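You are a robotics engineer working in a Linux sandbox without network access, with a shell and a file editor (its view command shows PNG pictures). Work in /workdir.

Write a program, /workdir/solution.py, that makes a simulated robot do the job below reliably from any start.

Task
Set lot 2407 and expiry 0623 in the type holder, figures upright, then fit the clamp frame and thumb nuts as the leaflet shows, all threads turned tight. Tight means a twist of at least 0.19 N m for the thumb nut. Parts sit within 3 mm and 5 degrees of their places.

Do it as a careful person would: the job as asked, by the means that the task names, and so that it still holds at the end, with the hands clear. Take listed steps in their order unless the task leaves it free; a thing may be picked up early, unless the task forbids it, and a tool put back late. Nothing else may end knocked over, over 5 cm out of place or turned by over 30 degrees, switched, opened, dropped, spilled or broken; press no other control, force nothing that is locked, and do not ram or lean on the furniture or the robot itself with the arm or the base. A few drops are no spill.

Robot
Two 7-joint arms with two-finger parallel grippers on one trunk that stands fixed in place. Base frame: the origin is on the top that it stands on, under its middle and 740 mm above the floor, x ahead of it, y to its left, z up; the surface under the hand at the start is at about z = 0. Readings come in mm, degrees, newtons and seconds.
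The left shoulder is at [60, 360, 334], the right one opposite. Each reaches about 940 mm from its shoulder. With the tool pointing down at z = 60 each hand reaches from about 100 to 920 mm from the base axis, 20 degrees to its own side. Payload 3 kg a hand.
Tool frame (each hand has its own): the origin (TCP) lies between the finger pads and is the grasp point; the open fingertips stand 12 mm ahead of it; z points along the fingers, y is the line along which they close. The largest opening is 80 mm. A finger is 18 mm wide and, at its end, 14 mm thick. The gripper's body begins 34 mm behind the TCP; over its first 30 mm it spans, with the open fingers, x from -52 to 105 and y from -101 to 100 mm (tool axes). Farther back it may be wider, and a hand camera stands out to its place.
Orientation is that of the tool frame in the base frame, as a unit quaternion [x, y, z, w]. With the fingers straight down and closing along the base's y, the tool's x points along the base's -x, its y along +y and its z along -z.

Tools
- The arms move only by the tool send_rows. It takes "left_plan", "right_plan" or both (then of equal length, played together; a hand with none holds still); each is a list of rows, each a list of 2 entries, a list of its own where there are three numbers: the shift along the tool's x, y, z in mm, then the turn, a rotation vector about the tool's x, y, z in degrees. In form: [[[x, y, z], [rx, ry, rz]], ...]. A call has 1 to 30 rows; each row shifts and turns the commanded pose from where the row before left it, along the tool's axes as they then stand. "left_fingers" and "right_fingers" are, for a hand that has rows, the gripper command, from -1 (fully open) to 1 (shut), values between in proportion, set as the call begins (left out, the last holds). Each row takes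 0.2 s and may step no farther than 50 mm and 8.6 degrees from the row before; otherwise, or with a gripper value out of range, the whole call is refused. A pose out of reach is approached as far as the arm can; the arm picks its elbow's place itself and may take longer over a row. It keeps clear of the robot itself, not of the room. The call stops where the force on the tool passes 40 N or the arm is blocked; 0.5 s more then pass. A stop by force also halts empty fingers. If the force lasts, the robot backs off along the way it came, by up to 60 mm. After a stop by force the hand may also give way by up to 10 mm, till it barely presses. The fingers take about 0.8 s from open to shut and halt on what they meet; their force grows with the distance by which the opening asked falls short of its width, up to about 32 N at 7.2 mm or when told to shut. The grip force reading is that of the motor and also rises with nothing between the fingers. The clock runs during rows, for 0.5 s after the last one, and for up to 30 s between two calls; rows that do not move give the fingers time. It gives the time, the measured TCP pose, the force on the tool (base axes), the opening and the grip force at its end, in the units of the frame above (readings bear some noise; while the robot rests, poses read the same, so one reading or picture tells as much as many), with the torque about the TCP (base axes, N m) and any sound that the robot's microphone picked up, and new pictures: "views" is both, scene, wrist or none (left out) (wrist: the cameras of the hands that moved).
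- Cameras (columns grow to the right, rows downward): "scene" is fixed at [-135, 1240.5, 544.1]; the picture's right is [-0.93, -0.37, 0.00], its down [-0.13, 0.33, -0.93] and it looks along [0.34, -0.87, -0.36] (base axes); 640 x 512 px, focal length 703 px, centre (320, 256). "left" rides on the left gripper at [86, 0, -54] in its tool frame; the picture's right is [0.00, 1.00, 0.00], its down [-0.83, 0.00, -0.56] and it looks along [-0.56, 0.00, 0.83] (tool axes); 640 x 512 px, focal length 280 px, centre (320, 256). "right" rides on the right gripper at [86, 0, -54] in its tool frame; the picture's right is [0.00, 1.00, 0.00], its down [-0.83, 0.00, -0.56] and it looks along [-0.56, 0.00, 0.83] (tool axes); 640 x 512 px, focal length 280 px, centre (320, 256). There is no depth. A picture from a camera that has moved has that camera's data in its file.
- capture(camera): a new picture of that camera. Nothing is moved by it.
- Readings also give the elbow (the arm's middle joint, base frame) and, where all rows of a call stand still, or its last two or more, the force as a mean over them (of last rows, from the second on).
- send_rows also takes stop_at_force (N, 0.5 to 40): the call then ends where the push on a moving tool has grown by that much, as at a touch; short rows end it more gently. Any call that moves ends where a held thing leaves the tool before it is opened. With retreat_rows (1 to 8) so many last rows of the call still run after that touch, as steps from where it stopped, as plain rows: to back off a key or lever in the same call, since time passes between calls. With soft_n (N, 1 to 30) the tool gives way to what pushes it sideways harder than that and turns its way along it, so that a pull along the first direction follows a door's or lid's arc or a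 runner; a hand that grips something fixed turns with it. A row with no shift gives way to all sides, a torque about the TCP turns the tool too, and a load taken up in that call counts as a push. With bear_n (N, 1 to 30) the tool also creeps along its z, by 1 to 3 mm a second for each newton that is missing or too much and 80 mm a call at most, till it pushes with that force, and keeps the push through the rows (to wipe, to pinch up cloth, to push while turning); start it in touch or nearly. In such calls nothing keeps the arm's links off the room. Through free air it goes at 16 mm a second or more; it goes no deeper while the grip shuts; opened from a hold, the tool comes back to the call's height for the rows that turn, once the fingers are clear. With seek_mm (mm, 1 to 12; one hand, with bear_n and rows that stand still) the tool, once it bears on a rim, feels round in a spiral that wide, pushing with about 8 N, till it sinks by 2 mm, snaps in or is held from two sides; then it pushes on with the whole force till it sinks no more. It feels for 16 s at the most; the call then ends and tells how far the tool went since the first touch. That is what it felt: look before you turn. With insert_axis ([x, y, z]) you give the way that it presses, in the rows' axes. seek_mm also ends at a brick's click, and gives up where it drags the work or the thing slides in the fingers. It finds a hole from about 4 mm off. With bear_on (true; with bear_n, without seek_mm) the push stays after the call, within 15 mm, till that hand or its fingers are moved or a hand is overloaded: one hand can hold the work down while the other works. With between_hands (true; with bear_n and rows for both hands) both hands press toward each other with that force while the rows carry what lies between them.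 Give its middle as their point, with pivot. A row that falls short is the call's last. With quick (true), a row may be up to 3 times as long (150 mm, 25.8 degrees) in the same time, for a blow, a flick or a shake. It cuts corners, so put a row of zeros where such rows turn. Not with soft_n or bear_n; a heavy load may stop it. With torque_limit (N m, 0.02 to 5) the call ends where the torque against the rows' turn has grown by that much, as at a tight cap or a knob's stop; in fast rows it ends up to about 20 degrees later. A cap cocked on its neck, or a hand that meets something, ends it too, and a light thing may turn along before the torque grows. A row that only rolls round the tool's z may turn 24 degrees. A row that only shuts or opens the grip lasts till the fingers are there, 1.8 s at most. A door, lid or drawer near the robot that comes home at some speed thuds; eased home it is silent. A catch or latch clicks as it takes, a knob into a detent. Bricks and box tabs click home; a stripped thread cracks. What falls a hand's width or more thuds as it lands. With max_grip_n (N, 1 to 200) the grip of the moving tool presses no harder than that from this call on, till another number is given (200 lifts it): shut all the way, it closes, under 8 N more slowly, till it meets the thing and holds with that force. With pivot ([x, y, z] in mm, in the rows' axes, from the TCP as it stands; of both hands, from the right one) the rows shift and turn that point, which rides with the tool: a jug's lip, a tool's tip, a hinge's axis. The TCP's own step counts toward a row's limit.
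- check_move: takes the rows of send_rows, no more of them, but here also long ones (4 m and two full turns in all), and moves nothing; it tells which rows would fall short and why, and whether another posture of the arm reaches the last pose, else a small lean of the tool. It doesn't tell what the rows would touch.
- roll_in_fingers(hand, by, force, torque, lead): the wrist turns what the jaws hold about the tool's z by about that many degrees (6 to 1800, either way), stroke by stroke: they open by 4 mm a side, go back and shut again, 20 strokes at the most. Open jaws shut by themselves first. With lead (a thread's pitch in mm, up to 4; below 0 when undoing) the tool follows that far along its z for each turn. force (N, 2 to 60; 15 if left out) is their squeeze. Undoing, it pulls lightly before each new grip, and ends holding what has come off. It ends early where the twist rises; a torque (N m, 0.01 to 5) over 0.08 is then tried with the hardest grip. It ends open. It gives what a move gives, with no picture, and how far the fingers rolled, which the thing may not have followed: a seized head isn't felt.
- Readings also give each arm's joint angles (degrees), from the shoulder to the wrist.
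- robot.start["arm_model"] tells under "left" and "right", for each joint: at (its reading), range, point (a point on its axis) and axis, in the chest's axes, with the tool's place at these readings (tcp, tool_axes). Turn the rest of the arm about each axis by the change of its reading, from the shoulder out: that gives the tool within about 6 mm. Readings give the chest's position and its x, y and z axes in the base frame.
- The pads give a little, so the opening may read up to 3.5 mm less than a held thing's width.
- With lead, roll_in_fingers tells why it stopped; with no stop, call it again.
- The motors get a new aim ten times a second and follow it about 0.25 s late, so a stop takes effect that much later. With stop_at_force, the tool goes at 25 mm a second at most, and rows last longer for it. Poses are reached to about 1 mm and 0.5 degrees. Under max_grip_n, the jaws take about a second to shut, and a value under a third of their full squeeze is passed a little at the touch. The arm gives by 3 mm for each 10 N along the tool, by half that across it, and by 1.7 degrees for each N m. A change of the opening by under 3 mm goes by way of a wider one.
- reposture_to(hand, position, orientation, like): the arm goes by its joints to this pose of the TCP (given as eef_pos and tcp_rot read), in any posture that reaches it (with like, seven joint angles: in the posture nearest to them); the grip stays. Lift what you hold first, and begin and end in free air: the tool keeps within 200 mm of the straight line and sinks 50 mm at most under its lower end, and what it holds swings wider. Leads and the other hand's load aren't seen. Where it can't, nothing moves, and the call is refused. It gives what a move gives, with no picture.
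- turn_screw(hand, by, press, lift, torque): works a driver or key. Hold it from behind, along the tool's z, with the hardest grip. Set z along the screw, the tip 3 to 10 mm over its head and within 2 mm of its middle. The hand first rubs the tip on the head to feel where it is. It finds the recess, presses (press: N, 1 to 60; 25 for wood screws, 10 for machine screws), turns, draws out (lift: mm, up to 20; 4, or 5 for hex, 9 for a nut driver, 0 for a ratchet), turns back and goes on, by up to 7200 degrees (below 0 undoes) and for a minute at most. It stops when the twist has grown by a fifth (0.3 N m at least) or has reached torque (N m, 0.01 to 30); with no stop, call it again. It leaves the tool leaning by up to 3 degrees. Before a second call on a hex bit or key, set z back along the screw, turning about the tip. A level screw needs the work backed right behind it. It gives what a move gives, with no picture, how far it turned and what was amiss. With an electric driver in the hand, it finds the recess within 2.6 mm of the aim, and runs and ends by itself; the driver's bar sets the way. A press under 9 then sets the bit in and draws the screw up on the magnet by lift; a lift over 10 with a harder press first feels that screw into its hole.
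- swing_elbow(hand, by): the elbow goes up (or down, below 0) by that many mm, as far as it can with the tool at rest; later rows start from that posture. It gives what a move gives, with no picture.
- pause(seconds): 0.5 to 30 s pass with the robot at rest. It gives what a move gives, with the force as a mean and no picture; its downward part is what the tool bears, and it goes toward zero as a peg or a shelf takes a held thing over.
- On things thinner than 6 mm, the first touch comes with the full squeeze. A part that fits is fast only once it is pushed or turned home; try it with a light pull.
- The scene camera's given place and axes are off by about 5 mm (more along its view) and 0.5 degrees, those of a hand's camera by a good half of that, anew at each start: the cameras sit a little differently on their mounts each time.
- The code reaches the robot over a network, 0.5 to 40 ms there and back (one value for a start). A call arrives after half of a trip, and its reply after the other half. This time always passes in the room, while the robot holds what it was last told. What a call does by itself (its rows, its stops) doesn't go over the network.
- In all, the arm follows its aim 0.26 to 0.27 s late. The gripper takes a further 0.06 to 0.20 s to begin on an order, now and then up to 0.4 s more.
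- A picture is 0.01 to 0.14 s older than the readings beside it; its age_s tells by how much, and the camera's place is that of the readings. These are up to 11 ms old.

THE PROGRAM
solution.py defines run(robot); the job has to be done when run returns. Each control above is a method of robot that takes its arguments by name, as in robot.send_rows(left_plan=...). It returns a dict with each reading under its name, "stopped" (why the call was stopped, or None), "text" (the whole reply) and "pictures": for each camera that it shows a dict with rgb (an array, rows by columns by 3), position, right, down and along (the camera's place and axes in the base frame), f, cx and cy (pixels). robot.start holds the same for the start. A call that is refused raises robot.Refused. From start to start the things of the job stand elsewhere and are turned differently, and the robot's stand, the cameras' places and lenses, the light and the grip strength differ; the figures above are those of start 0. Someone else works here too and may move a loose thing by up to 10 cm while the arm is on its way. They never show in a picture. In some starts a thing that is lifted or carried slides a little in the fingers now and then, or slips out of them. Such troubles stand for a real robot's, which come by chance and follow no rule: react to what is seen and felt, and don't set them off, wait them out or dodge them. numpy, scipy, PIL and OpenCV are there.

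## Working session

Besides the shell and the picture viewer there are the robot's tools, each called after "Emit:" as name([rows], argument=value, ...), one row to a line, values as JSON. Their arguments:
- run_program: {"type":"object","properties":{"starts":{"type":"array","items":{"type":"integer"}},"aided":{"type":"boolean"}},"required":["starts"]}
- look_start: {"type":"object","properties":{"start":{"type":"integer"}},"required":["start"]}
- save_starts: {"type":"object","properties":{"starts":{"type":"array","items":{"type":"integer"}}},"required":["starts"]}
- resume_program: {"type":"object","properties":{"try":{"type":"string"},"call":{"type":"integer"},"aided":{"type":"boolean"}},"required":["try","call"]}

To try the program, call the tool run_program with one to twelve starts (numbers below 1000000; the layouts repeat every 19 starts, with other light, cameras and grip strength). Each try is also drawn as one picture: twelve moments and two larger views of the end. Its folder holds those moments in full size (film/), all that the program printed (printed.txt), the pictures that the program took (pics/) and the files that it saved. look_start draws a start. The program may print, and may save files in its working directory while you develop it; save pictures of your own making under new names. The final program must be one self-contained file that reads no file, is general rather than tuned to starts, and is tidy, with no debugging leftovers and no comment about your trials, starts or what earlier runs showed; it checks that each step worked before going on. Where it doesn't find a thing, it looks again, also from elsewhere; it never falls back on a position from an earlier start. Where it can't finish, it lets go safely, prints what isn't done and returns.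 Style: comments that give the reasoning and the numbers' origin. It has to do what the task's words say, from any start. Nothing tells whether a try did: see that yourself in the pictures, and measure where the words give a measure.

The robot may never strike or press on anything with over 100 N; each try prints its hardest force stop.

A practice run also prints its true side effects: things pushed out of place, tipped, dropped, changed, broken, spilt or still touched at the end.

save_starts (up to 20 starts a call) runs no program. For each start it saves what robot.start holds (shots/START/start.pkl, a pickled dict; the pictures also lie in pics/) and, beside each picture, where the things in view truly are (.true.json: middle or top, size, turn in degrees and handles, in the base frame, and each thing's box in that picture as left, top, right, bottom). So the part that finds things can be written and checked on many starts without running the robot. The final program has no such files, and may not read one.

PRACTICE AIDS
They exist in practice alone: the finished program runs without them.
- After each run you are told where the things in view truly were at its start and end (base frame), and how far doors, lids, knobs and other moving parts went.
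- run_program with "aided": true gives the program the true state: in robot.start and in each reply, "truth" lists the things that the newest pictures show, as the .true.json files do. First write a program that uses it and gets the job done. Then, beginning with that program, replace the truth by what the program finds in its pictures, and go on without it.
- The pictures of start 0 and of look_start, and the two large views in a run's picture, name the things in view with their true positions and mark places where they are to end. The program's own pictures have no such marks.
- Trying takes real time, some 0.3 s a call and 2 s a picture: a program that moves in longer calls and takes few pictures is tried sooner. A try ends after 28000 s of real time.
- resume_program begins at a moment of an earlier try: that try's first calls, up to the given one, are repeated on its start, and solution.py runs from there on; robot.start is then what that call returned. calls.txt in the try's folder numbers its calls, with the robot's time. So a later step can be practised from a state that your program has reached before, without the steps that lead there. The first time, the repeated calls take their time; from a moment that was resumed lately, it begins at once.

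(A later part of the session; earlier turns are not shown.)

```bash
cd /workdir && cat src/30_view.py src/35_parts.py src/40_finding.py
```

```text
# ---------------------------------------------------------------------------
# Pictures from the hand cameras.
# ---------------------------------------------------------------------------

# The data sheet's camera mount; its axes are the picture's right, down and viewing direction.
NOMINAL_MOUNT = Pose((86, 0, -54), rot(1, -34.2) @ rot(2, 90))

BRASS_WARMTH = 0.125  # (red - blue) / (red + blue): grey is 0, paper 0.06, brass 0.22 to 0.3
BRASS_REDNESS = 0.43  # (red - green) / (red - blue): brass is 0.24 to 0.39, wood over 0.47


class View:
    """One picture. Its camera rides on the tool pose by `mounts`, so a later calibration counts."""

    def __init__(self, picture, hand, tool, opening, mounts):
        self.rgb, self.f = picture['rgb'], picture['f']
        self.centre = vec(picture['cx'], picture['cy']) - 0.5  # to pixel indices
        self.hand, self.tool, self.opening, self.mounts = hand, tool, opening, mounts
        self.layers = {}

    @property
    def camera(self):
        return self.tool @ self.mounts[self.hand]

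    def project(self, points, camera=None):
        camera = camera or self.camera
        local = (np.asarray(points, float) - camera.p) @ camera.R
        return self.centre + self.f * local[..., :2] / np.maximum(local[..., 2:], 1.0)

    def rays(self, pixels):
        xy = (np.asarray(pixels, float) - self.centre) / self.f
        return unit(np.concatenate([xy, np.ones_like(xy[..., :1])], -1)) @ self.camera.R.T

    def on_level(self, pixels, z):
        """Where the sight lines of pixels meet the level z."""
        d, eye = self.rays(pixels), self.camera.p
        return eye + d * (z - eye[2]) / np.minimum(d[..., 2:], -1e-3)

    def layer(self, name):
        """'free' (not hidden by the gripper), 'table' (worth searching), 'grey', or how strong a colour is."""
        if not self.layers:
            free = np.zeros(self.rgb.shape[:2], np.uint8)
            free[4:-32, 4:-4] = 1  # the palm shows along the lower edge
            fingers = hand_boxes(self.opening).at(self.tool).corners().reshape(-1, 8, 3)[-6:]
            hidden = np.zeros_like(free)
            for corners in fingers:
                cv2.fillConvexPoly(hidden, cv2.convexHull(self.project(corners).astype(np.int32)), 1)
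            free[cv2.dilate(hidden, np.ones((5, 5))) > 0] = 0
            # Most of any picture is grey table or steel, which gives the colour cast and exposure.
            rgb = cv2.GaussianBlur(self.rgb.astype(np.float32), (0, 0), 0.7) + 1
            some = rgb[::4, ::4][free[::4, ::4] > 0]
            rgb /= np.median(some / some.mean(1, keepdims=True), 0) * np.median(some.mean(1))
            r, g, b = np.moveaxis(rgb, -1, 0)
            warmth = (r - b) / (r + b + 0.15)
            brass = (warmth > BRASS_WARMTH) & (r - g < BRASS_REDNESS * (r - b))
            # Closing and filling make the black figure count with the brass round it.
            brass = cv2.morphologyEx(brass.astype(np.uint8), cv2.MORPH_CLOSE, np.ones((3, 3)))
            self.layers = {'free': free, 'table': free.copy(), 'grey': rgb.mean(2), 'warm': warmth, 'yellow': r - b,
                           'blue': b - r, 'brass': ndimage.binary_fill_holes(brass).astype(np.float32)}
        return self.layers[name]

    def sample(self, name, pixels):
        """A layer's values at pixel positions (..., 2); zero off the picture."""
        layer = self.layer(name)
        values = ndimage.map_coordinates(layer, pixels.reshape(-1, 2).T[::-1], order=int(layer.dtype != np.uint8))
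        return values.reshape(pixels.shape[:-1])

    def shows(self, points):
        return self.sample('free', self.project(points)) > 0

    def disregard(self, boxes):
        """Marks the pixels that show these boxes, or the room beyond the table, as not worth searching."""
        table = self.layer('table')
        rows, columns = (np.arange(1.5, n, 4) for n in table.shape)
        ends = self.on_level(np.stack(np.meshgrid(columns, rows), -1).reshape(-1, 2), 0)
        hidden = boxes.blocks(self.camera.p, ends) | (abs(ends[:, 0] - 340) > 360) | (abs(ends[:, 1]) > 700)
        table[np.kron(hidden.reshape(len(rows), -1), np.ones((4, 4), bool))] = 0


# ---------------------------------------------------------------------------
# The things of the job, each in its own frame. Sizes are measured on calibrated pictures.
# ---------------------------------------------------------------------------

# Holder: origin on the table under the middle of its block, x the way that upright figures
# point, LOT at +y. The labelled base plate reaches out towards the reader.
PLATE_TOP, POCKET_FLOOR, BLOCK_TOP, STUD_TOP = 8.0, 20.0, 32.0, 48.0
BLOCK_HALF, POCKET_HALF = vec(18, 133), vec(11.45, 7.45)
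POCKETS_Y = vec(72.5, 53.5, 34.5, 15.5, -15.5, -34.5, -53.5, -72.5)  # in reading order
STUDS_Y = vec(118, -118)

# Type: origin under the middle of its foot, with the axes that the holder has once it is set.
# From below: the foot's chamfer, the foot, the head. The black figure stands 2 mm proud of that.
TYPE = Boxes.spanning((-10.3, 10.3, -6.3, 6.3, 0, 1.8), (-10.9, 10.9, -6.9, 6.9, 1.8, 12), (-7.9, 7.9, -6.9, 6.9, 12, 26))
TYPE_FACE = Boxes.spanning((-7.9, 7.9, -6.9, 6.9, 25.9, 28))
TYPE_MIDDLE, FIGURE_Z = vec(0, 0, 13), 27.3

# Thumb nut: origin under its collar. The knurl is 26 mm across, with a flat top of 24 mm.
NUT = Boxes.spanning((-7, 7, -7, 7, 0, 7), (-12, 12, -12, 12, 7, 18))
NUT_HEIGHT, NUT_MIDDLE = 18.0, vec(0, 0, 12)
PITCH = 1.0  # M6

# Clamp frame: origin under its middle. Two rails and three bars leave a window for each group of heads.
FRAME_THICKNESS = 8.0
FRAME = Boxes.spanning(*((x0, x1, y0, y1, 0, FRAME_THICKNESS) for x0, x1, y0, y1 in (
    (-17.9, -8.9, -132.9, 132.9), (8.9, 17.9, -132.9, 132.9),
    (-8.9, 8.9, -132.9, -80.6), (-8.9, 8.9, -7.4, 7.4), (-8.9, 8.9, 80.6, 132.9))))

SHAPES = {'type': TYPE, 'nut': NUT, 'frame': FRAME}
MIDDLES = {'type': TYPE_MIDDLE, 'nut': NUT_MIDDLE, 'frame': vec(0, 0, FRAME_THICKNESS / 2)}

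HOLDER = Boxes.spanning((-46, 31, -151, 151, 0, PLATE_TOP), (-18, 18, -133, 133, 0, BLOCK_TOP),
                        *((-3, 3, y - 3, y + 3, 0, STUD_TOP) for y in STUDS_Y),
                        *((x - 6, x + 6, y - 6, y + 6, 0, 12) for x in (-36, 22) for y in (-142, 142)))  # screws
FULL_HOLDER = Boxes.spanning((-18, 18, -133, 133, 0, 40), (-8, 8, -80, 80, 0, 48), *((-13, 13, y - 13, y + 13, 0, 58) for y in STUDS_Y))
BOARD = Boxes.spanning((-49, 49, -99, 99, 0, 13))
BOARD_SOCKETS = list(product((-25, 25), range(-80, 81, 32)))
FRAME_REST = Boxes.spanning((-28, 28, -70, 70, 0, 5), (-28, 28, -70, -57, 0, 14), (-28, 28, 57, 70, 0, 14))
# The leaflet's origin is the middle of its lower edge; it is 420 by 297 mm and leans back by 27 degrees.
LEAFLET = Boxes.spanning((-2, 150, -213, 213, -70, 300)).at(Pose((0, 0, 0), rot(1, 27)))
# An arm's foot is round at the front (four boxes make an octagon) and wider behind.
ARM_BASES = Boxes.join([Boxes.spanning((-74, 74, -31, 31, 0, 45)).at(flat_pose(60, y, 0, yaw))
                        for y in (-360, 360) for yaw in (0, 45, 90, 135)]
                       + [Boxes.spanning((-100, 77, y - 98, y + 98, 0, 45)) for y in (-360, 360)])
# Heights at which a part can rest: table, plate or board socket, board, frame rest, pocket, block.
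LEVELS = vec(0, PLATE_TOP, 13, 14, POCKET_FLOOR, BLOCK_TOP)


# ---------------------------------------------------------------------------
# Finding the large things: a coarse match of a flat pattern, then a fit of their edges.
# ---------------------------------------------------------------------------

MAP_STEP = 2.0
MAP = np.stack(np.meshgrid(np.arange(-20, 720, MAP_STEP), np.arange(-720, 720, MAP_STEP), indexing='ij'), -1)


def at_height(xy, z):
    return np.concatenate([xy, np.full(xy.shape[:-1] + (1,), z)], -1)


def level_map(views, layer, z, grid=MAP):
    """The mean of a layer over the views, laid on the level z, and where any of them sees it."""
    total, count = np.zeros((2,) + grid.shape[:2], np.float32)
    for view in views:
        pixels = view.project(at_height(grid, z))
        seen = view.sample('table', pixels) > 0
        total[seen] += view.sample(layer, pixels[seen])
        count += seen
    return total / np.maximum(count, 1), count > 0


def match_pattern(views, layer, z, patches, yaws, contrast):
    """(score, pose) where rectangles (x0, x1, y0, y1, value), painted in order, fit the level z best.

    The score is a normalised correlation that fades where the layer varies less than `contrast`.
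    """
    image, seen = level_map(views, layer, z)
    seen = seen.astype(np.float32)
    reach = np.abs(np.array(patches)[:, :4]).reshape(-1, 2, 2).max((0, 2))
    best = (-1.0, None)
    for yaw in yaws:
        half = np.ceil(abs(rot(2, yaw)[:2, :2]) @ reach / MAP_STEP)
        cells = np.stack(np.meshgrid(*(np.arange(-h, h + 1) for h in half), indexing='ij'), -1)
        x, y = np.moveaxis(MAP_STEP * cells @ rot(2, yaw)[:2, :2], -1, 0)
        pattern, used = np.zeros((2,) + x.shape, np.float32)
        for x0, x1, y0, y1, value in patches:
            inside = (x >= x0) & (x < x1) & (y >= y0) & (y < y1)
            pattern[inside], used[inside] = value, 1
        pattern = used * (pattern - pattern[used > 0].mean())
        n, a, aa, b, ab = (cv2.filter2D(m, -1, k, borderType=cv2.BORDER_CONSTANT) for m, k in (
            (seen, used), (image, used), (image ** 2, used), (seen, pattern), (image, pattern)))
        n = np.maximum(n, 1)
        spread = np.maximum(aa - a * a / n, 0) + contrast ** 2 * used.sum()
        score = (ab - a * b / n) / np.sqrt(spread * (pattern ** 2).sum())
        if score.max() > best[0]:
            best = (score.max(), flat_pose(*MAP[np.unravel_index(score.argmax(), score.shape)], 0, yaw))
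    return best


def rectangle_edges(centre, half, spacing, outward=1):
    """Rows of (point, direction along the edge, direction to its brighter side) round a level rectangle."""
    rows = []
    for (i, j), s in product(((0, 1), (1, 0)), (-1, 1)):
        for t in np.linspace(-1, 1, 1 + int(2 * half[j] / spacing)) * (half[j] - 2.5):
            across, along = np.eye(3)[i], np.eye(3)[j]
            rows.append([centre + s * half[i] * across + t * along, along, s * outward * across])
    return np.array(rows)


def find_edges(view, layer, pose, edges, reach, least):
    """Looks across each edge, up to `reach` mm, for the steepest rise of a layer.

    Returns the model points for which there is one, its pixel, and the edge's normal in the picture.
    """
    points = pose(edges[:, 0])
    pixels = view.project(points)
    along, across = (view.project(points + 0.1 * edges[:, k] @ pose.R.T) - pixels for k in (1, 2))
    normal = unit(along[:, ::-1] * (-1, 1))
    scale = 10 * (normal * across).sum(1)  # pixels per mm, signed
    normal *= np.sign(scale)[:, None]
    steps = np.linspace(-1, 1, 25) * np.maximum(reach * abs(scale), 2.0)[:, None]
    track = pixels[:, None] + steps[..., None] * normal[:, None]
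    rise = view.sample(layer, track + 0.5 * normal[:, None]) - view.sample(layer, track - 0.5 * normal[:, None])
    i, k = np.arange(len(rise)), rise[:, 1:-1].argmax(1) + 1
    before, peak, after = rise[i, k - 1], rise[i, k], rise[i, k + 1]
    offset = steps[i, k] + (steps[:, 1] - steps[:, 0]) * (before - after) / np.minimum(2 * (before + after - 2 * peak), -1e-6)
    good = (peak > least) & (peak >= np.maximum(before, after)) & view.sample('free', track).all(1)
    return edges[good, 0], (pixels + offset[:, None] * normal)[good], normal[good]


def robust_fit(misses, x, scale, rounds=4):
    """Gauss-Newton on residuals in pixels; those well over `scale` count little.

    The unknowns are in units of their plausible error, and are drawn towards zero accordingly.
    Neighbouring pixels err together, so each counts as if it were off by a whole pixel.
    """
    for _ in range(rounds):
        r = misses(x)
        J = np.stack([(misses(x + step) - r) / 1e-3 for step in 1e-3 * np.eye(len(x))], 1)
        weighted = J.T / (1 + (r / scale) ** 2)
        x = x - np.linalg.solve(weighted @ J + np.eye(len(x)), weighted @ r + x)
    return x


def leeway(shifts, turns, axes=np.eye(3)):
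    """How far a pose may plausibly be off, along and about three axes."""
    return block_diag(axes * shifts, axes * turns)


def fit_edges(views, layer, edges, pose, freedom, reaches, least, mount_of=None):
    """Refines a pose, and the camera mount of one hand if asked, on a thing's edges.

    edges(view, pose) gives the edges to look for, freedom the pose's leeway. Returns the pose, the
    mount, and the share of the visible edge points that lie within 0.7 px of where they should.
    """
    first_mount = views[0].mounts.get(mount_of)

    def unpack(x):
        return pose.nudged(freedom @ x[:6]), first_mount and first_mount.nudged(MOUNT_LEEWAY @ x[6:])

    def misses(x):
        thing, mount = unpack(x)
        return np.concatenate([((view.project(thing(points), mount and view.tool @ mount) - pixels) * normals).sum(1)
                               for view, (points, pixels, normals) in zip(views, found)])

    x = np.zeros(12 if mount_of else 6)
    for reach in reaches:
        thing, mount = unpack(x)
        if mount_of:
            views[0].mounts[mount_of] = mount
        sought = [edges(view, thing) for view in views]
        found = [find_edges(view, layer, thing, rows, reach, least) for view, rows in zip(views, sought)]
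        x = robust_fit(misses, x, 0.3 * reach + 0.1)
    thing, mount = unpack(x)
    visible = sum(view.shows(thing(rows[:, 0])).sum() for view, rows in zip(views, sought))
    return thing, mount, (abs(misses(x)) < 0.7).sum() / max(visible, 20)


MOUNT_LEEWAY = leeway(3, 0.4)
POCKET_EDGES = np.concatenate([rectangle_edges(vec(0, y, BLOCK_TOP), POCKET_HALF, 4) for y in POCKETS_Y])
HOLDER_PATTERN = [(-17, 17, -105, 105, 1)] + [(-11, 11, y - 7, y + 7, 0) for y in POCKETS_Y]
BOARD_PATTERN = [(-56, 56, -106, 106, 0), (-48, 48, -98, 98, 1)] + [
    (x - 12, x + 12, y - 8, y + 8, 0.3) for x, y in BOARD_SOCKETS]
FRAME_PATTERN = [(-30, 30, -145, 145, 0), (-18, 18, -133, 133, 1), (-9, 9, -81, -7, 0), (-9, 9, 7, 81, 0)]
LEAFLET_PATTERN = [(-24, 24, -240, 240, 0), (0, 24, -210, 210, 1)]


def match_holder(view, yaws):
    return match_pattern([view], 'grey', BLOCK_TOP, HOLDER_PATTERN, yaws, 0.05)


def calibrate_camera(views, guess):
    """(holder pose, camera mount, quality) from one hand's views of the pockets.

    A mount can be 8 mm off the data sheet, enough for an edge fit to lock on to the wrong pocket
    wall. So it is first worked out roughly, from how the holder seems to shift between the views.
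    """
    hand, mounts = views[0].hand, views[0].mounts
    mounts[hand] = NOMINAL_MOUNT
    slides, seeming = [], []
    for view in views:
        score, pose = match_holder(view, guess.yaw + vec(-2, 0, 2))
        if score > 0.6 and norm(pose.p - guess.p) < 30:
            sight = pose((0, 0, BLOCK_TOP)) - view.camera.p
            slides.append(((np.eye(3) - np.outer(sight / sight[2], Z)) @ view.tool.R)[:2])
            seeming.append(pose.p[:2] - guess.p[:2])
    if not slides:
        return guess, NOMINAL_MOUNT, 0.0
    x = 8 * robust_fit(lambda x: (np.array(seeming) + 8 * (np.array(slides) @ x[2:] - x[:2])).ravel(), np.zeros(5), 4, 6)
    mounts[hand] = NOMINAL_MOUNT.shifted(x[2:])
    return fit_edges(views, 'grey', lambda view, pose: POCKET_EDGES, guess.shifted((*x[:2], 0)),
                     leeway((5, 5, 0), (0, 0, 3)), (6, 4, 3, 1.5, 1, 1), 0.02, hand)


def circle_edges(centre, radius, count, outward=1):
    a = np.linspace(0, 2 * np.pi, count, endpoint=False)
    radial = np.stack([np.cos(a), np.sin(a), 0 * a], 1)
    return np.stack([centre + radius * radial, np.cross(Z, radial), outward * radial], 1)
```

```bash
cd /workdir && cat src/45_types.py src/48_nuts.py src/50_scene.py
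```

```text
# ---------------------------------------------------------------------------
# Finding types by their brass outline, and reading their figures.
# ---------------------------------------------------------------------------

def resting(shape, R, middle):
    """The pose of a shape that is turned by R and lies on z = 0 with `middle` over the origin."""
    return Pose(vec(*-(R @ middle)[:2], -(shape.corners() @ R[2]).min()), R)


# On its foot, on a wide side, on a narrow side (tipped 12 degrees on to the head's edge), on its head.
TYPE_RESTS = [resting(TYPE, R, TYPE_MIDDLE) for R in (np.eye(3), rot(0, 90), rot(1, 102), rot(0, 180))]


def outline_edges(shape, solids, alike):
    """For fit_edges: the edges that form a shape's outline, where that can be made out.

    It can't be behind `solids`, nor in line with the things that are coloured `alike`.
    """
    rows = []
    for c, h in zip(shape.c, shape.h):
        for k, a, b in product(range(3), (-1, 1), (-1, 1)):
            offset = np.roll(vec(0, a, b), k) * h
            rows += [(c + offset + t * (h[k] - 1.5) * np.eye(3)[k], np.eye(3)[k])
                     for t in np.linspace(-1, 1, 2 + int(min(h[k], 30)))]
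    points, along = np.array(rows).transpose(1, 0, 2)

    def edges(view, pose):
        eye = pose.inverse()(view.camera.p)
        across = unit(np.cross(along, points - eye))
        left, right = (shape.blocks(eye, eye + 3 * (points + s * 0.4 * across - eye)) for s in (1, -1))
        keep = left != right
        keep &= ~solids.blocks(view.camera.p, pose(points + 1.5 * unit(eye - points)))
        keep &= np.isinf(alike.grown(1).depth(view.camera.p, pose(points) - view.camera.p))
        return np.stack([points, along, np.where(left[:, None], across, -across)], 1)[keep]

    return edges


def paint(view, boxes, corner=(0, 0), size=None):
    """The pixels that boxes cover, in a picture or in a part of it."""
    mask = np.zeros(size or view.rgb.shape[:2], np.uint8)
    corners = boxes.corners().reshape(-1, 8, 3)
    for box in corners[((corners - view.camera.p) @ view.camera.R[:, 2]).min(1) > 10]:
        cv2.fillConvexPoly(mask, cv2.convexHull((16 * (view.project(box) - corner)).astype(np.int32)), 1, shift=4)
    return mask


def search_type(views, seeds, others):
    """Likely poses of a type whose middle is near one of the seeds (one for each height), best first.

    A pose scores for each brass pixel that it covers and loses for each other one. Small shifts only
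    slide the outline across a picture, so one correlation tries them all.
    """
    shifts = at_height(np.array(list(product(np.arange(-14, 15, 1.0), repeat=2))), 0)
    origin = seeds[0]
    places = (seeds[:, None] + shifts).reshape(-1, 3)
    crops = []
    for view in views:
        scale = float(view.f / ((origin - view.camera.p) @ view.camera.R[:, 2]))
        slides = view.project(places) - view.project(origin)
        half, slack = int(30 * scale), int(min(abs(slides).max(), 150)) + 2
        centre = view.project(origin).round()
        brass = view.layer('brass') > 0
        evidence = np.where(brass, 1.0, -1.0) * view.layer('table') * (1 - paint(view, others))
        evidence = np.pad(evidence, 1).astype(np.float32)
        crop = cv2.getRectSubPix(evidence, (2 * (half + slack) + 1,) * 2, tuple(centre + 1))
        crops.append((view, crop / scale, centre - half, 2 * half + 1, np.clip(slides.round().astype(int) + slack, 0, 2 * slack)))
    found = []
    for rest, yaw in product(TYPE_RESTS, range(0, 360, 10)):
        if yaw >= 180 and abs(rest.R[2, 2]) > 0.9:
            continue  # upright, it looks the same from both ends
        pose = flat_pose(0, 0, -rest(TYPE_MIDDLE)[2], yaw) @ rest
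        score = 0
        for view, crop, corner, size, slides in crops:
            mask = paint(view, TYPE.at(pose.shifted(origin)), corner, (size, size)).astype(np.float32)
            score = score + cv2.matchTemplate(crop, mask, cv2.TM_CCORR)[slides[:, 1], slides[:, 0]]
        found.append((score.max(), pose.shifted(places[score.argmax()])))
    return [pose for _, pose in sorted(found, key=lambda f: -f[0])]


def overlap(view, pose, solids, others):
    """(brass, all) pixels inside a type's visible outline, and the brass pixels in a 2.5 mm band round it."""
    shape, eye = TYPE.at(pose), view.camera.p
    pixels = np.argwhere(paint(view, shape.grown(2.5)) & view.layer('free'))[:, ::-1]
    rays, brass = view.rays(pixels), view.sample('brass', pixels) > 0
    depth, usable = shape.depth(eye, rays), np.isinf(others.grown(1).depth(eye, rays))
    inside = usable & (depth < solids.depth(eye, rays))
    # The figure is black, and in the shade the face round it is too dark to show its colour.
    face = TYPE_FACE.at(pose).depth(eye, rays)
    brass |= (face < depth + 0.1) & (view.sample('grey', pixels) < 0.6)
    return (inside & brass).sum(), inside.sum(), (usable & np.isinf(face) & np.isinf(depth) & brass).sum()


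def refine_type(views, pose, freedom, solids, others, reaches=(2.5, 1.5, 1)):
    """(quality, pose) after a fit of the outline. A true fit scores 0.8 to 0.95."""
    solids, others = solids.near(pose.p, 90), others.near(pose.p, 150)
    pose, _, on_edges = fit_edges(views, 'yellow', outline_edges(TYPE, solids, others), pose, freedom, reaches, 0.03)
    both, inside, around = np.sum([overlap(view, pose, solids, others) for view in views], 0)
    return 0.8 * both / max(inside + around, 60) + 0.2 * on_edges, pose


def fit_type(views, seeds, solids, others):
    """(quality, pose) of the type near the seeds, however it lies."""
    fits, tried = [], []
    for guess in search_type(views, seeds, others):
        # Turned half round its own axis, a type has the same outline.
        if any(guess.R[:, 2] @ t.R[:, 2] > 0.9 and abs(guess.R[:, 0] @ t.R[:, 0]) > 0.9 for t in tried):
            continue
        tried.append(guess)
        quality, pose = refine_type(views, guess, leeway((3, 3, 1.5), (0, 0, 8)), solids, others)
        # Upright and upside down can look alike in outline; a legible figure settles it.
        figure, _, likeness, _ = read_figure(views, pose)
        if TYPE.at(pose).corners()[:, 2].min() < -2.5:
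            quality -= 0.2  # it would reach into the table
        fits.append((quality + (0.3 * np.clip(likeness - 0.7, -0.2, 0.2) if figure else 0), quality, pose))
        if len(fits) == 6:
            break
    return max(fits, key=lambda fit: fit[0])[1:]


def ellipse(width, height, centre=0.0):
    return [(width * np.sin(a), centre + height * np.cos(a)) for a in np.linspace(0, 2 * np.pi, 17)]


# The figures' centre lines in mm (right, up), traced from the types; strokes are 1.7 mm wide.
STROKES = {
    '0': [ellipse(3.1, 5.5)],
    '1': [[(-1.8, 3.3), (0.7, 5.5), (0.7, -5.5)]],
    '2': [[(-3, 3.3), (-1.8, 4.9), (0, 5.5), (2, 4.8), (3.1, 2.8), (2.3, 0.8), (-2.9, -5.4), (3.1, -5.4)]],
    '3': [[(-2.8, 4.1), (-1.5, 5.1), (0, 5.4), (1.8, 4.6), (2.5, 2.9), (1.8, 1.1), (0, 0.3), (2, -0.6),
           (3, -2.6), (2.1, -4.6), (0, -5.4), (-2, -4.8), (-3.2, -3.8)]],
    '4': [[(1.7, -5.5), (1.7, 5.5), (-3.4, -2), (3.5, -2)]],
    '5': [[(2.6, 5.4), (-2.1, 5.4), (-2.5, 0.7), (-0.5, 1.4), (1.8, 0.5), (2.9, -1.9), (1.9, -4.4),
           (-0.5, -5.4), (-2.2, -5), (-3.1, -4.1)]],
    '6': [[(1.6, 5.6), (-0.6, 4.3), (-2.4, 1.8), (-3.2, -2)], ellipse(3.1, 3.1, -2.1)],
    '7': [[(-3.2, 5.4), (3.1, 5.4), (-1.2, -5.5)]],
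    '8': [ellipse(2.5, 2.5, 3.1), ellipse(3.1, 3.1, -2.3)],
}
HALF_TURN = Pose((0, 0, 0), rot(2, 180))


def read_figure(views, pose):
    """(figure, pose with x towards the figure's top, correlation, lead over the next best reading).

    The face is laid flat at 4 pixels a millimetre and matched with each figure, both ways up.
    """
    face = np.stack(np.meshgrid(np.arange(32, -33, -1), np.arange(26, -27, -1), indexing='ij'), -1) / 4
    points = pose(at_height(face, FIGURE_Z))
    scores, weights = {}, 0.0
    for view in views:
        sight = view.camera.p - points[32, 26]
        facing_us = unit(sight) @ pose.R[:, 2]
        if facing_us < 0.55 or not view.shows(points).all():
            continue
        image = view.sample('grey', view.project(points))
        pixel = norm(sight) / view.f  # mm
        weight = (facing_us / pixel) ** 2
        weights += weight
        for figure, lines in STROKES.items():
            pattern = np.ones((57, 45), np.float32)
            cv2.polylines(pattern, [np.int32(16 * (np.array(line) * (4, -4) + (22, 28))) for line in lines], False, 0, 7, shift=4)
            pattern = cv2.GaussianBlur(pattern, (0, 0), 4 * pixel)
            for way in (1, -1):
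                fit = cv2.matchTemplate(image, pattern[::way, ::way].copy(), cv2.TM_CCOEFF_NORMED).max()
                scores[figure, way] = scores.get((figure, way), 0) + weight * fit
    if not scores:
        return None, pose, 0.0, 0.0
    figure, way = max(scores, key=scores.get)
    rival = max(s for (f, w), s in scores.items() if f != figure or w != way and figure not in '08')
    return figure, pose if way > 0 else pose @ HALF_TURN, scores[figure, way] / weights, (scores[figure, way] - rival) / weights
# ---------------------------------------------------------------------------
# Finding thumb nuts. They are as grey as the table, so it is done by the direction of edges.
# ---------------------------------------------------------------------------

FINE_MAP = cv2.resize(MAP, None, fx=MAP_STEP, fy=MAP_STEP)


def roundness(field, order, radius):
    """How well a field of directions (complex; doubled angles for order 2) follows circles of a radius."""
    x, y = np.mgrid[-16:17, -16:17]
    weight = np.exp(-(np.hypot(x, y) - radius) ** 2 / 0.8)
    kernel = weight / weight.sum() * np.exp(1j * order * np.arctan2(y, x))
    return sum(cv2.filter2D(part(field).astype(np.float32), -1, part(kernel)) for part in (np.real, np.imag))


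def nut_places(views, z=NUT_HEIGHT):
    """(score, place), best first, where the views show a dark hole in an even round face on the level z."""
    total, count = np.zeros((2,) + FINE_MAP.shape[:2], np.float32)
    for view in views:
        grey, seen = level_map([view], 'grey', z, FINE_MAP)
        dx, dy = np.gradient(np.log(grey + 0.1))
        slope = (dx + 1j * dy) * cv2.erode(seen.astype(np.uint8), np.ones((3, 3)))
        strength = abs(slope) / (abs(slope) + 0.01)
        direction = slope / (abs(slope) + 1e-9)
        hole, rim = roundness(strength * direction, 1, 3.2), roundness(strength * direction ** 2, 2, 12.3)
        busy = roundness(abs(slope) / (abs(slope) + 0.05), 0, 8)
        whole = cv2.erode(seen.astype(np.uint8), np.ones((17, 17)))
        total += whole * (np.sqrt(np.maximum(hole, 0) * np.maximum(rim, 0)) - busy)
        count += whole
    score = total / (count + 0.2)
    peaks = (score > 0.2) & (score == cv2.dilate(score, np.ones((25, 25))))
    return sorted(zip(score[peaks], at_height(FINE_MAP[peaks], z)), key=lambda found: -found[0])


NUT_EDGES = np.concatenate([circle_edges(NUT_HEIGHT * Z, 3.2, 24), circle_edges(NUT_HEIGHT * Z, 12.1, 24, -1)])


def refine_nut(views, pose, freedom):
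    """(quality, pose) after a fit of the hole's edge and of those parts of the rim that stand out."""
    pose, _, quality = fit_edges(views, 'grey', lambda view, pose: NUT_EDGES, pose, freedom, (2, 1.2, 0.8), 0.015)
    return quality, pose
# ---------------------------------------------------------------------------
# What is where on the table.
# ---------------------------------------------------------------------------

NOTHING = Boxes.spanning((0, 1, 0, 1, -101, -100))
ON_ITS_LEVEL = leeway((3, 3, 0), (0, 0, 5))  # of a part that may only have slid
UPRIGHT_COSINE = 0.97
GOOD_FIT = {'type': 0.7, 'nut': 0.35, 'frame': 0.35}  # true fits score well above this


class Part:
    def __init__(self, kind, pose, figure=None):
        self.kind, self.pose, self.figure = kind, pose, figure
        self.placed = False  # in the holder, or a spare in its socket
        self.outings = 0  # how often it was moved only to make it easier to get at

    @property
    def middle(self):
        return self.pose(MIDDLES[self.kind])

    @property
    def upright(self):
        return self.pose.R[2, 2] > UPRIGHT_COSINE

    def boxes(self):
        return SHAPES[self.kind].at(self.pose)


def settled(kind, pose):
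    """The pose, brought down or up to the level that the part is evidently resting on."""
    drops = LEVELS - SHAPES[kind].at(pose).corners()[:, 2].min()
    drop = drops[abs(drops).argmin()]
    return pose.shifted(drop * Z) if abs(drop) < 2.5 else pose


class Scene:
    def __init__(self):
        # Until they are found, room is left for the wall and the leaflet along the back, and for low things anywhere.
        self.fixed = {'table': Boxes.spanning((-200, 900, -900, 900, -50, 0)),
                      'wall': Boxes.spanning((660, 800, -900, 900, 0, 900)),
                      'bases': ARM_BASES,
                      'leaflet': Boxes(LEAFLET.c, LEAFLET.R, LEAFLET.h * (1, 3, 1)).at(Pose((425, 0, 0))),
                      'unknown': Boxes.spanning((50, 600, -600, 600, 0, 50))}
        self.holder = self.board = None
        self.parts = []  # those that are not in a hand

    def room(self, without=None):
        return Boxes.join(list(self.fixed.values()) + [p.boxes() for p in self.parts if p is not without])

    def brass(self, without=None):
        return Boxes.join([NOTHING] + [p.boxes() for p in self.parts if p.kind == 'type' and p is not without])

    def solids(self, without=None):
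        """What is known to be there, unlike the room that is merely left for the unknown."""
        return Boxes.join([boxes for name, boxes in self.fixed.items() if name not in ('unknown', 'corners')]
                          + [p.boxes() for p in self.parts if p is not without])

    def loose(self, kind=None):
        return [p for p in self.parts if kind in (None, p.kind) and not p.placed]

    def prepare(self, view):
        """The leaflet pictures the same parts, so it is masked out of every view."""
        view.disregard(Boxes.join([self.fixed['leaflet'], ARM_BASES]))
        return view

    def find_leaflet(self, views):
        score, pose = match_pattern(views, 'warm', 0, LEAFLET_PATTERN, np.arange(-20, 21, 2), 0.01)
        if score > 0.6:
            self.fixed['leaflet'] = LEAFLET.at(pose)
        return score > 0.6

    def find_holder(self, views):
        # View by view: before calibration the views disagree by more than a pocket's wall.
        score, pose = max((match_holder(view, np.arange(-18, 19, 3)) for view in views), key=lambda found: found[0])
        if score > 0.7:
            self.holder = pose
        return score > 0.7

    def furnish(self):
        """The holder is screwed to the table, 455 mm from the wall. Other tools are kept in the far corners."""
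        x, y = self.holder.p[:2]
        self.fixed['holder'] = HOLDER.at(self.holder)
        self.fixed['wall'] = Boxes.spanning((x + 455, 900, -900, 900, 0, 900))
        self.fixed['corners'] = Boxes.spanning((x + 310, 900, y + 480, 900, 0, 40), (x + 270, 900, -900, y - 430, 0, 22))

    def is_complete(self):
        kinds = [part.kind for part in self.loose()]
        return kinds.count('type') >= len(CODE) and kinds.count('nut') >= 2 and 'frame' in kinds

    def find_board(self, views):
        score, pose = match_pattern(views, 'grey', 13, BOARD_PATTERN, np.arange(-20, 21, 2), 0.05)
        if score > 0.5:
            self.board, self.fixed['board'] = pose, BOARD.at(pose)

    def find_frame(self, views):
        for z in (14, 0, BLOCK_TOP):
            score, pose = match_pattern(views, 'blue', z + FRAME_THICKNESS, FRAME_PATTERN, np.arange(-90, 90, 4), 0.05)
            if score < 0.5:
                continue
            _, pose = self.refine('frame', views, pose.shifted(z * Z), ON_ITS_LEVEL, reaches=(6, 4, 2))
            quality, pose = self.refine('frame', views, pose, ON_ITS_LEVEL, reaches=(1,))
            if quality > GOOD_FIT['frame']:
                self.parts.append(Part('frame', pose))
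                if z == 14:
                    self.fixed['rest'] = FRAME_REST.at(flat_pose(*pose.p[:2], 0, pose.yaw))
                return

    def refine(self, kind, views, pose, freedom, without=None, reaches=(3, 2, 1, 0.7)):
        """(quality, pose) of a part of this kind that is thought to be at this pose."""
        solids = self.solids(without).near(pose.p, 200)
        if kind == 'type':
            return refine_type(views, pose, freedom, solids, self.brass(without), reaches)
        if kind == 'nut':
            return refine_nut(views, pose, freedom)
        pose, _, quality = fit_edges(views, 'blue', outline_edges(FRAME, solids, NOTHING), pose, freedom, reaches, 0.03)
        return quality, pose

    def confirm(self, part, views):
        """Corrects a part's pose from pictures. False if they don't show it there."""
        quality, pose = self.refine(part.kind, views, part.pose, ON_ITS_LEVEL, part)
        log('confirm', part.kind, part.figure, round(quality, 2), pose.p - part.pose.p, round(wrap(pose.yaw - part.pose.yaw), 1))
        if quality > GOOD_FIT[part.kind]:
            part.pose = pose
        return quality > GOOD_FIT[part.kind]

    def sits_at(self, part, goal, views):
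        """Whether the pictures show a part down in its place. Sideways it is held there, but it could stand too high."""
        quality, pose = self.refine(part.kind, views, goal, leeway((0.5, 0.5, 4), (1, 1, 0.5)), part)
        rise = (part.boxes().corners() - SHAPES[part.kind].at(pose).corners())[:, 2]
        log('sits', part.kind, part.figure, round(quality, 2), pose.p - goal.p, rotvec(pose.R @ goal.R.T), abs(rise).max().round(1))
        return quality > GOOD_FIT[part.kind] and abs(rise).max() < 2.5

    def update(self, views):
        """Forgets the loose parts that are plainly gone from their places, and adds what is new."""
        for part in self.loose():
            corners = part.boxes().corners()
            seeing = [view for view in views if view.shows(corners).mean() > 0.7
                      and not self.solids(part).blocks(view.camera.p, part.middle[None])[0]]
            if seeing and not self.confirm(part, seeing):
                self.parts.remove(part)
        if not any(part.kind == 'frame' for part in self.parts):
            self.find_frame(views)
        self.find_types(views)
        for part in self.loose('type'):
            if part.figure is None:
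                self.refit(part, views)
        self.find_nuts(views)

    def find_spares(self, views):
        """The types in the board's sockets, where the board hides their feet."""
        for x, y in BOARD_SOCKETS if self.board else ():
            pose = self.board @ Pose((x, y, 8))
            head = pose((0, 0, 22))
            seeing = [view for view in views if view.shows(head)]
            if seeing and np.mean([view.sample('brass', view.project(head)) for view in seeing]) > 0.7:
                quality, pose = self.refine('type', seeing, pose, ON_ITS_LEVEL)
                if quality > 0.6:
                    self.parts.append(Part('type', pose))
                    self.read(self.parts[-1], seeing)
                    self.parts[-1].placed = self.parts[-1].figure not in set(CODE)

    def find_types(self, views):
        """Adds a type for each patch of brass that no known one accounts for."""
        for view in reversed(views):
            dismissed = np.zeros(view.rgb.shape[:2], bool)
            while True:
                known = cv2.dilate(paint(view, self.brass()), np.ones((7, 7))) > 0
                fresh = (view.layer('brass') * view.layer('table') > 0) & ~known & ~dismissed
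                depth = cv2.distanceTransform(fresh.astype(np.uint8), cv2.DIST_L2, 3)
                if depth.max() < 3.5:
                    break
                pixel = vec(*np.unravel_index(depth.argmax(), depth.shape)[::-1])
                if not self.add_type(views, view, pixel, depth.max()):
                    labels = ndimage.label(fresh)[0]
                    dismissed |= labels == labels[int(pixel[1]), int(pixel[0])]
                rows, columns = np.ogrid[:fresh.shape[0], :fresh.shape[1]]
                dismissed |= np.hypot(columns - pixel[0], rows - pixel[1]) <= depth.max()

    def add_type(self, views, view, pixel, radius):
        seeds = np.array([view.on_level(pixel, z) for z in (13, 7, 10, *range(15, 50, 3))])
        if not 3 < radius * norm(seeds[0] - view.camera.p) / view.f < 22:
            return False
        seeds = seeds[self.solids().distance(seeds).min(1) < 14.5]
        seeing = [v for v in views if v is view or v.shows(seeds[0])]
        quality, pose = fit_type(seeing, seeds, self.solids(), self.brass())
        if quality < 0.7 and len(seeing) > 1:  # it may have been moved between the pictures
            seeing = [view]
            quality, pose = fit_type(seeing, seeds, self.solids(), self.brass())
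        if quality < 0.65 or self.brass().distance(pose(TYPE_MIDDLE)).min() < 3:
            return False
        self.parts.append(Part('type', pose))
        self.settle_type(self.parts[-1], pose, seeing)
        return True

    def refit(self, part, views):
        """Fits a type afresh: the brass of a neighbour that was not yet known may have spoilt the first fit."""
        seeing = [view for view in views if view.shows(part.middle)]
        if seeing:
            quality, pose = fit_type(seeing, part.middle + np.outer((0, -4, 4), Z), self.solids(part), self.brass(part))
            if quality > GOOD_FIT['type']:
                self.settle_type(part, pose, seeing)

    def settle_type(self, part, pose, views):
        part.pose = self.refine('type', views, settled('type', pose), ON_ITS_LEVEL, part, reaches=(1,))[1]
        self.read(part, views)

    @staticmethod
    def read(part, views):
        # True readings correlate by 0.87 or more and lead by 0.1 or more.
        figure, pose, likeness, lead = read_figure(views, part.pose)
        sure = likeness > 0.75 and lead > 0.04
        if sure:
            part.figure, part.pose = figure, pose
        return sure

    def find_nuts(self, views):
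        for score, place in nut_places(views):
            if score > 0.3 and self.solids().distance(place - 6 * Z).min() > 5:
                quality, pose = refine_nut(views, Pose(place - NUT_HEIGHT * Z), leeway((2, 2, 0), 0))
                if quality > 0.3:
                    self.parts.append(Part('nut', pose))

    def crowding(self, part, spots):
        """How hard a part would be to get at in these places: for things round it, or the robot's own body."""
        low = self.room(part).above(1).distance(spots * (1, 1, 0) + 5 * Z).min(1)
        leaflet = self.fixed['leaflet'].distance(spots + 60 * Z).min(1)
        return (np.maximum(65 - low, 0) / 12 + np.maximum(150 - leaflet, 0) / 30
                + np.maximum(spots[:, 0] - 400, 0) / 60 + np.maximum(260 - spots[:, 0], 0) / 60)

    def free_spots(self, part, towards):
        """(extra cost, place) of clear places in the middle of the table, best first: roomy, and on a part's way."""
        spots = np.array(list(product(range(190, 481, 15), range(-420, 421, 15), (0.0,))))
        cost = self.crowding(part, spots) + (norm(spots - part.middle, axis=1) + norm(spots - towards, axis=1)) / 200
        cost[self.room(part).above(1).distance(spots + 5 * Z).min(1) < 32] = np.inf
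        cost[self.fixed['leaflet'].distance(spots + 60 * Z).min(1) < 112] = np.inf
        cost[abs(spots[:, 1] - self.holder.p[1]) > 450] = np.inf  # the table ends some 650 mm from the holder
        least, best = cost.min(), []
        while len(best) < 10 and np.isfinite(cost.min()):
            best.append((cost.min() - least, spots[cost.argmin()]))
            cost[norm(spots - best[-1][1], axis=1) < 50] = np.inf
        return best

    def on_block(self, part):
        x, y, z = self.holder.inverse()(part.middle)
        return abs(x) < BLOCK_HALF[0] + 5 and abs(y) < BLOCK_HALF[1] + 5 and z > POCKET_FLOOR + 5

    def pocket(self, slot):
        return self.holder @ Pose((0, POCKETS_Y[slot], POCKET_FLOOR))
```

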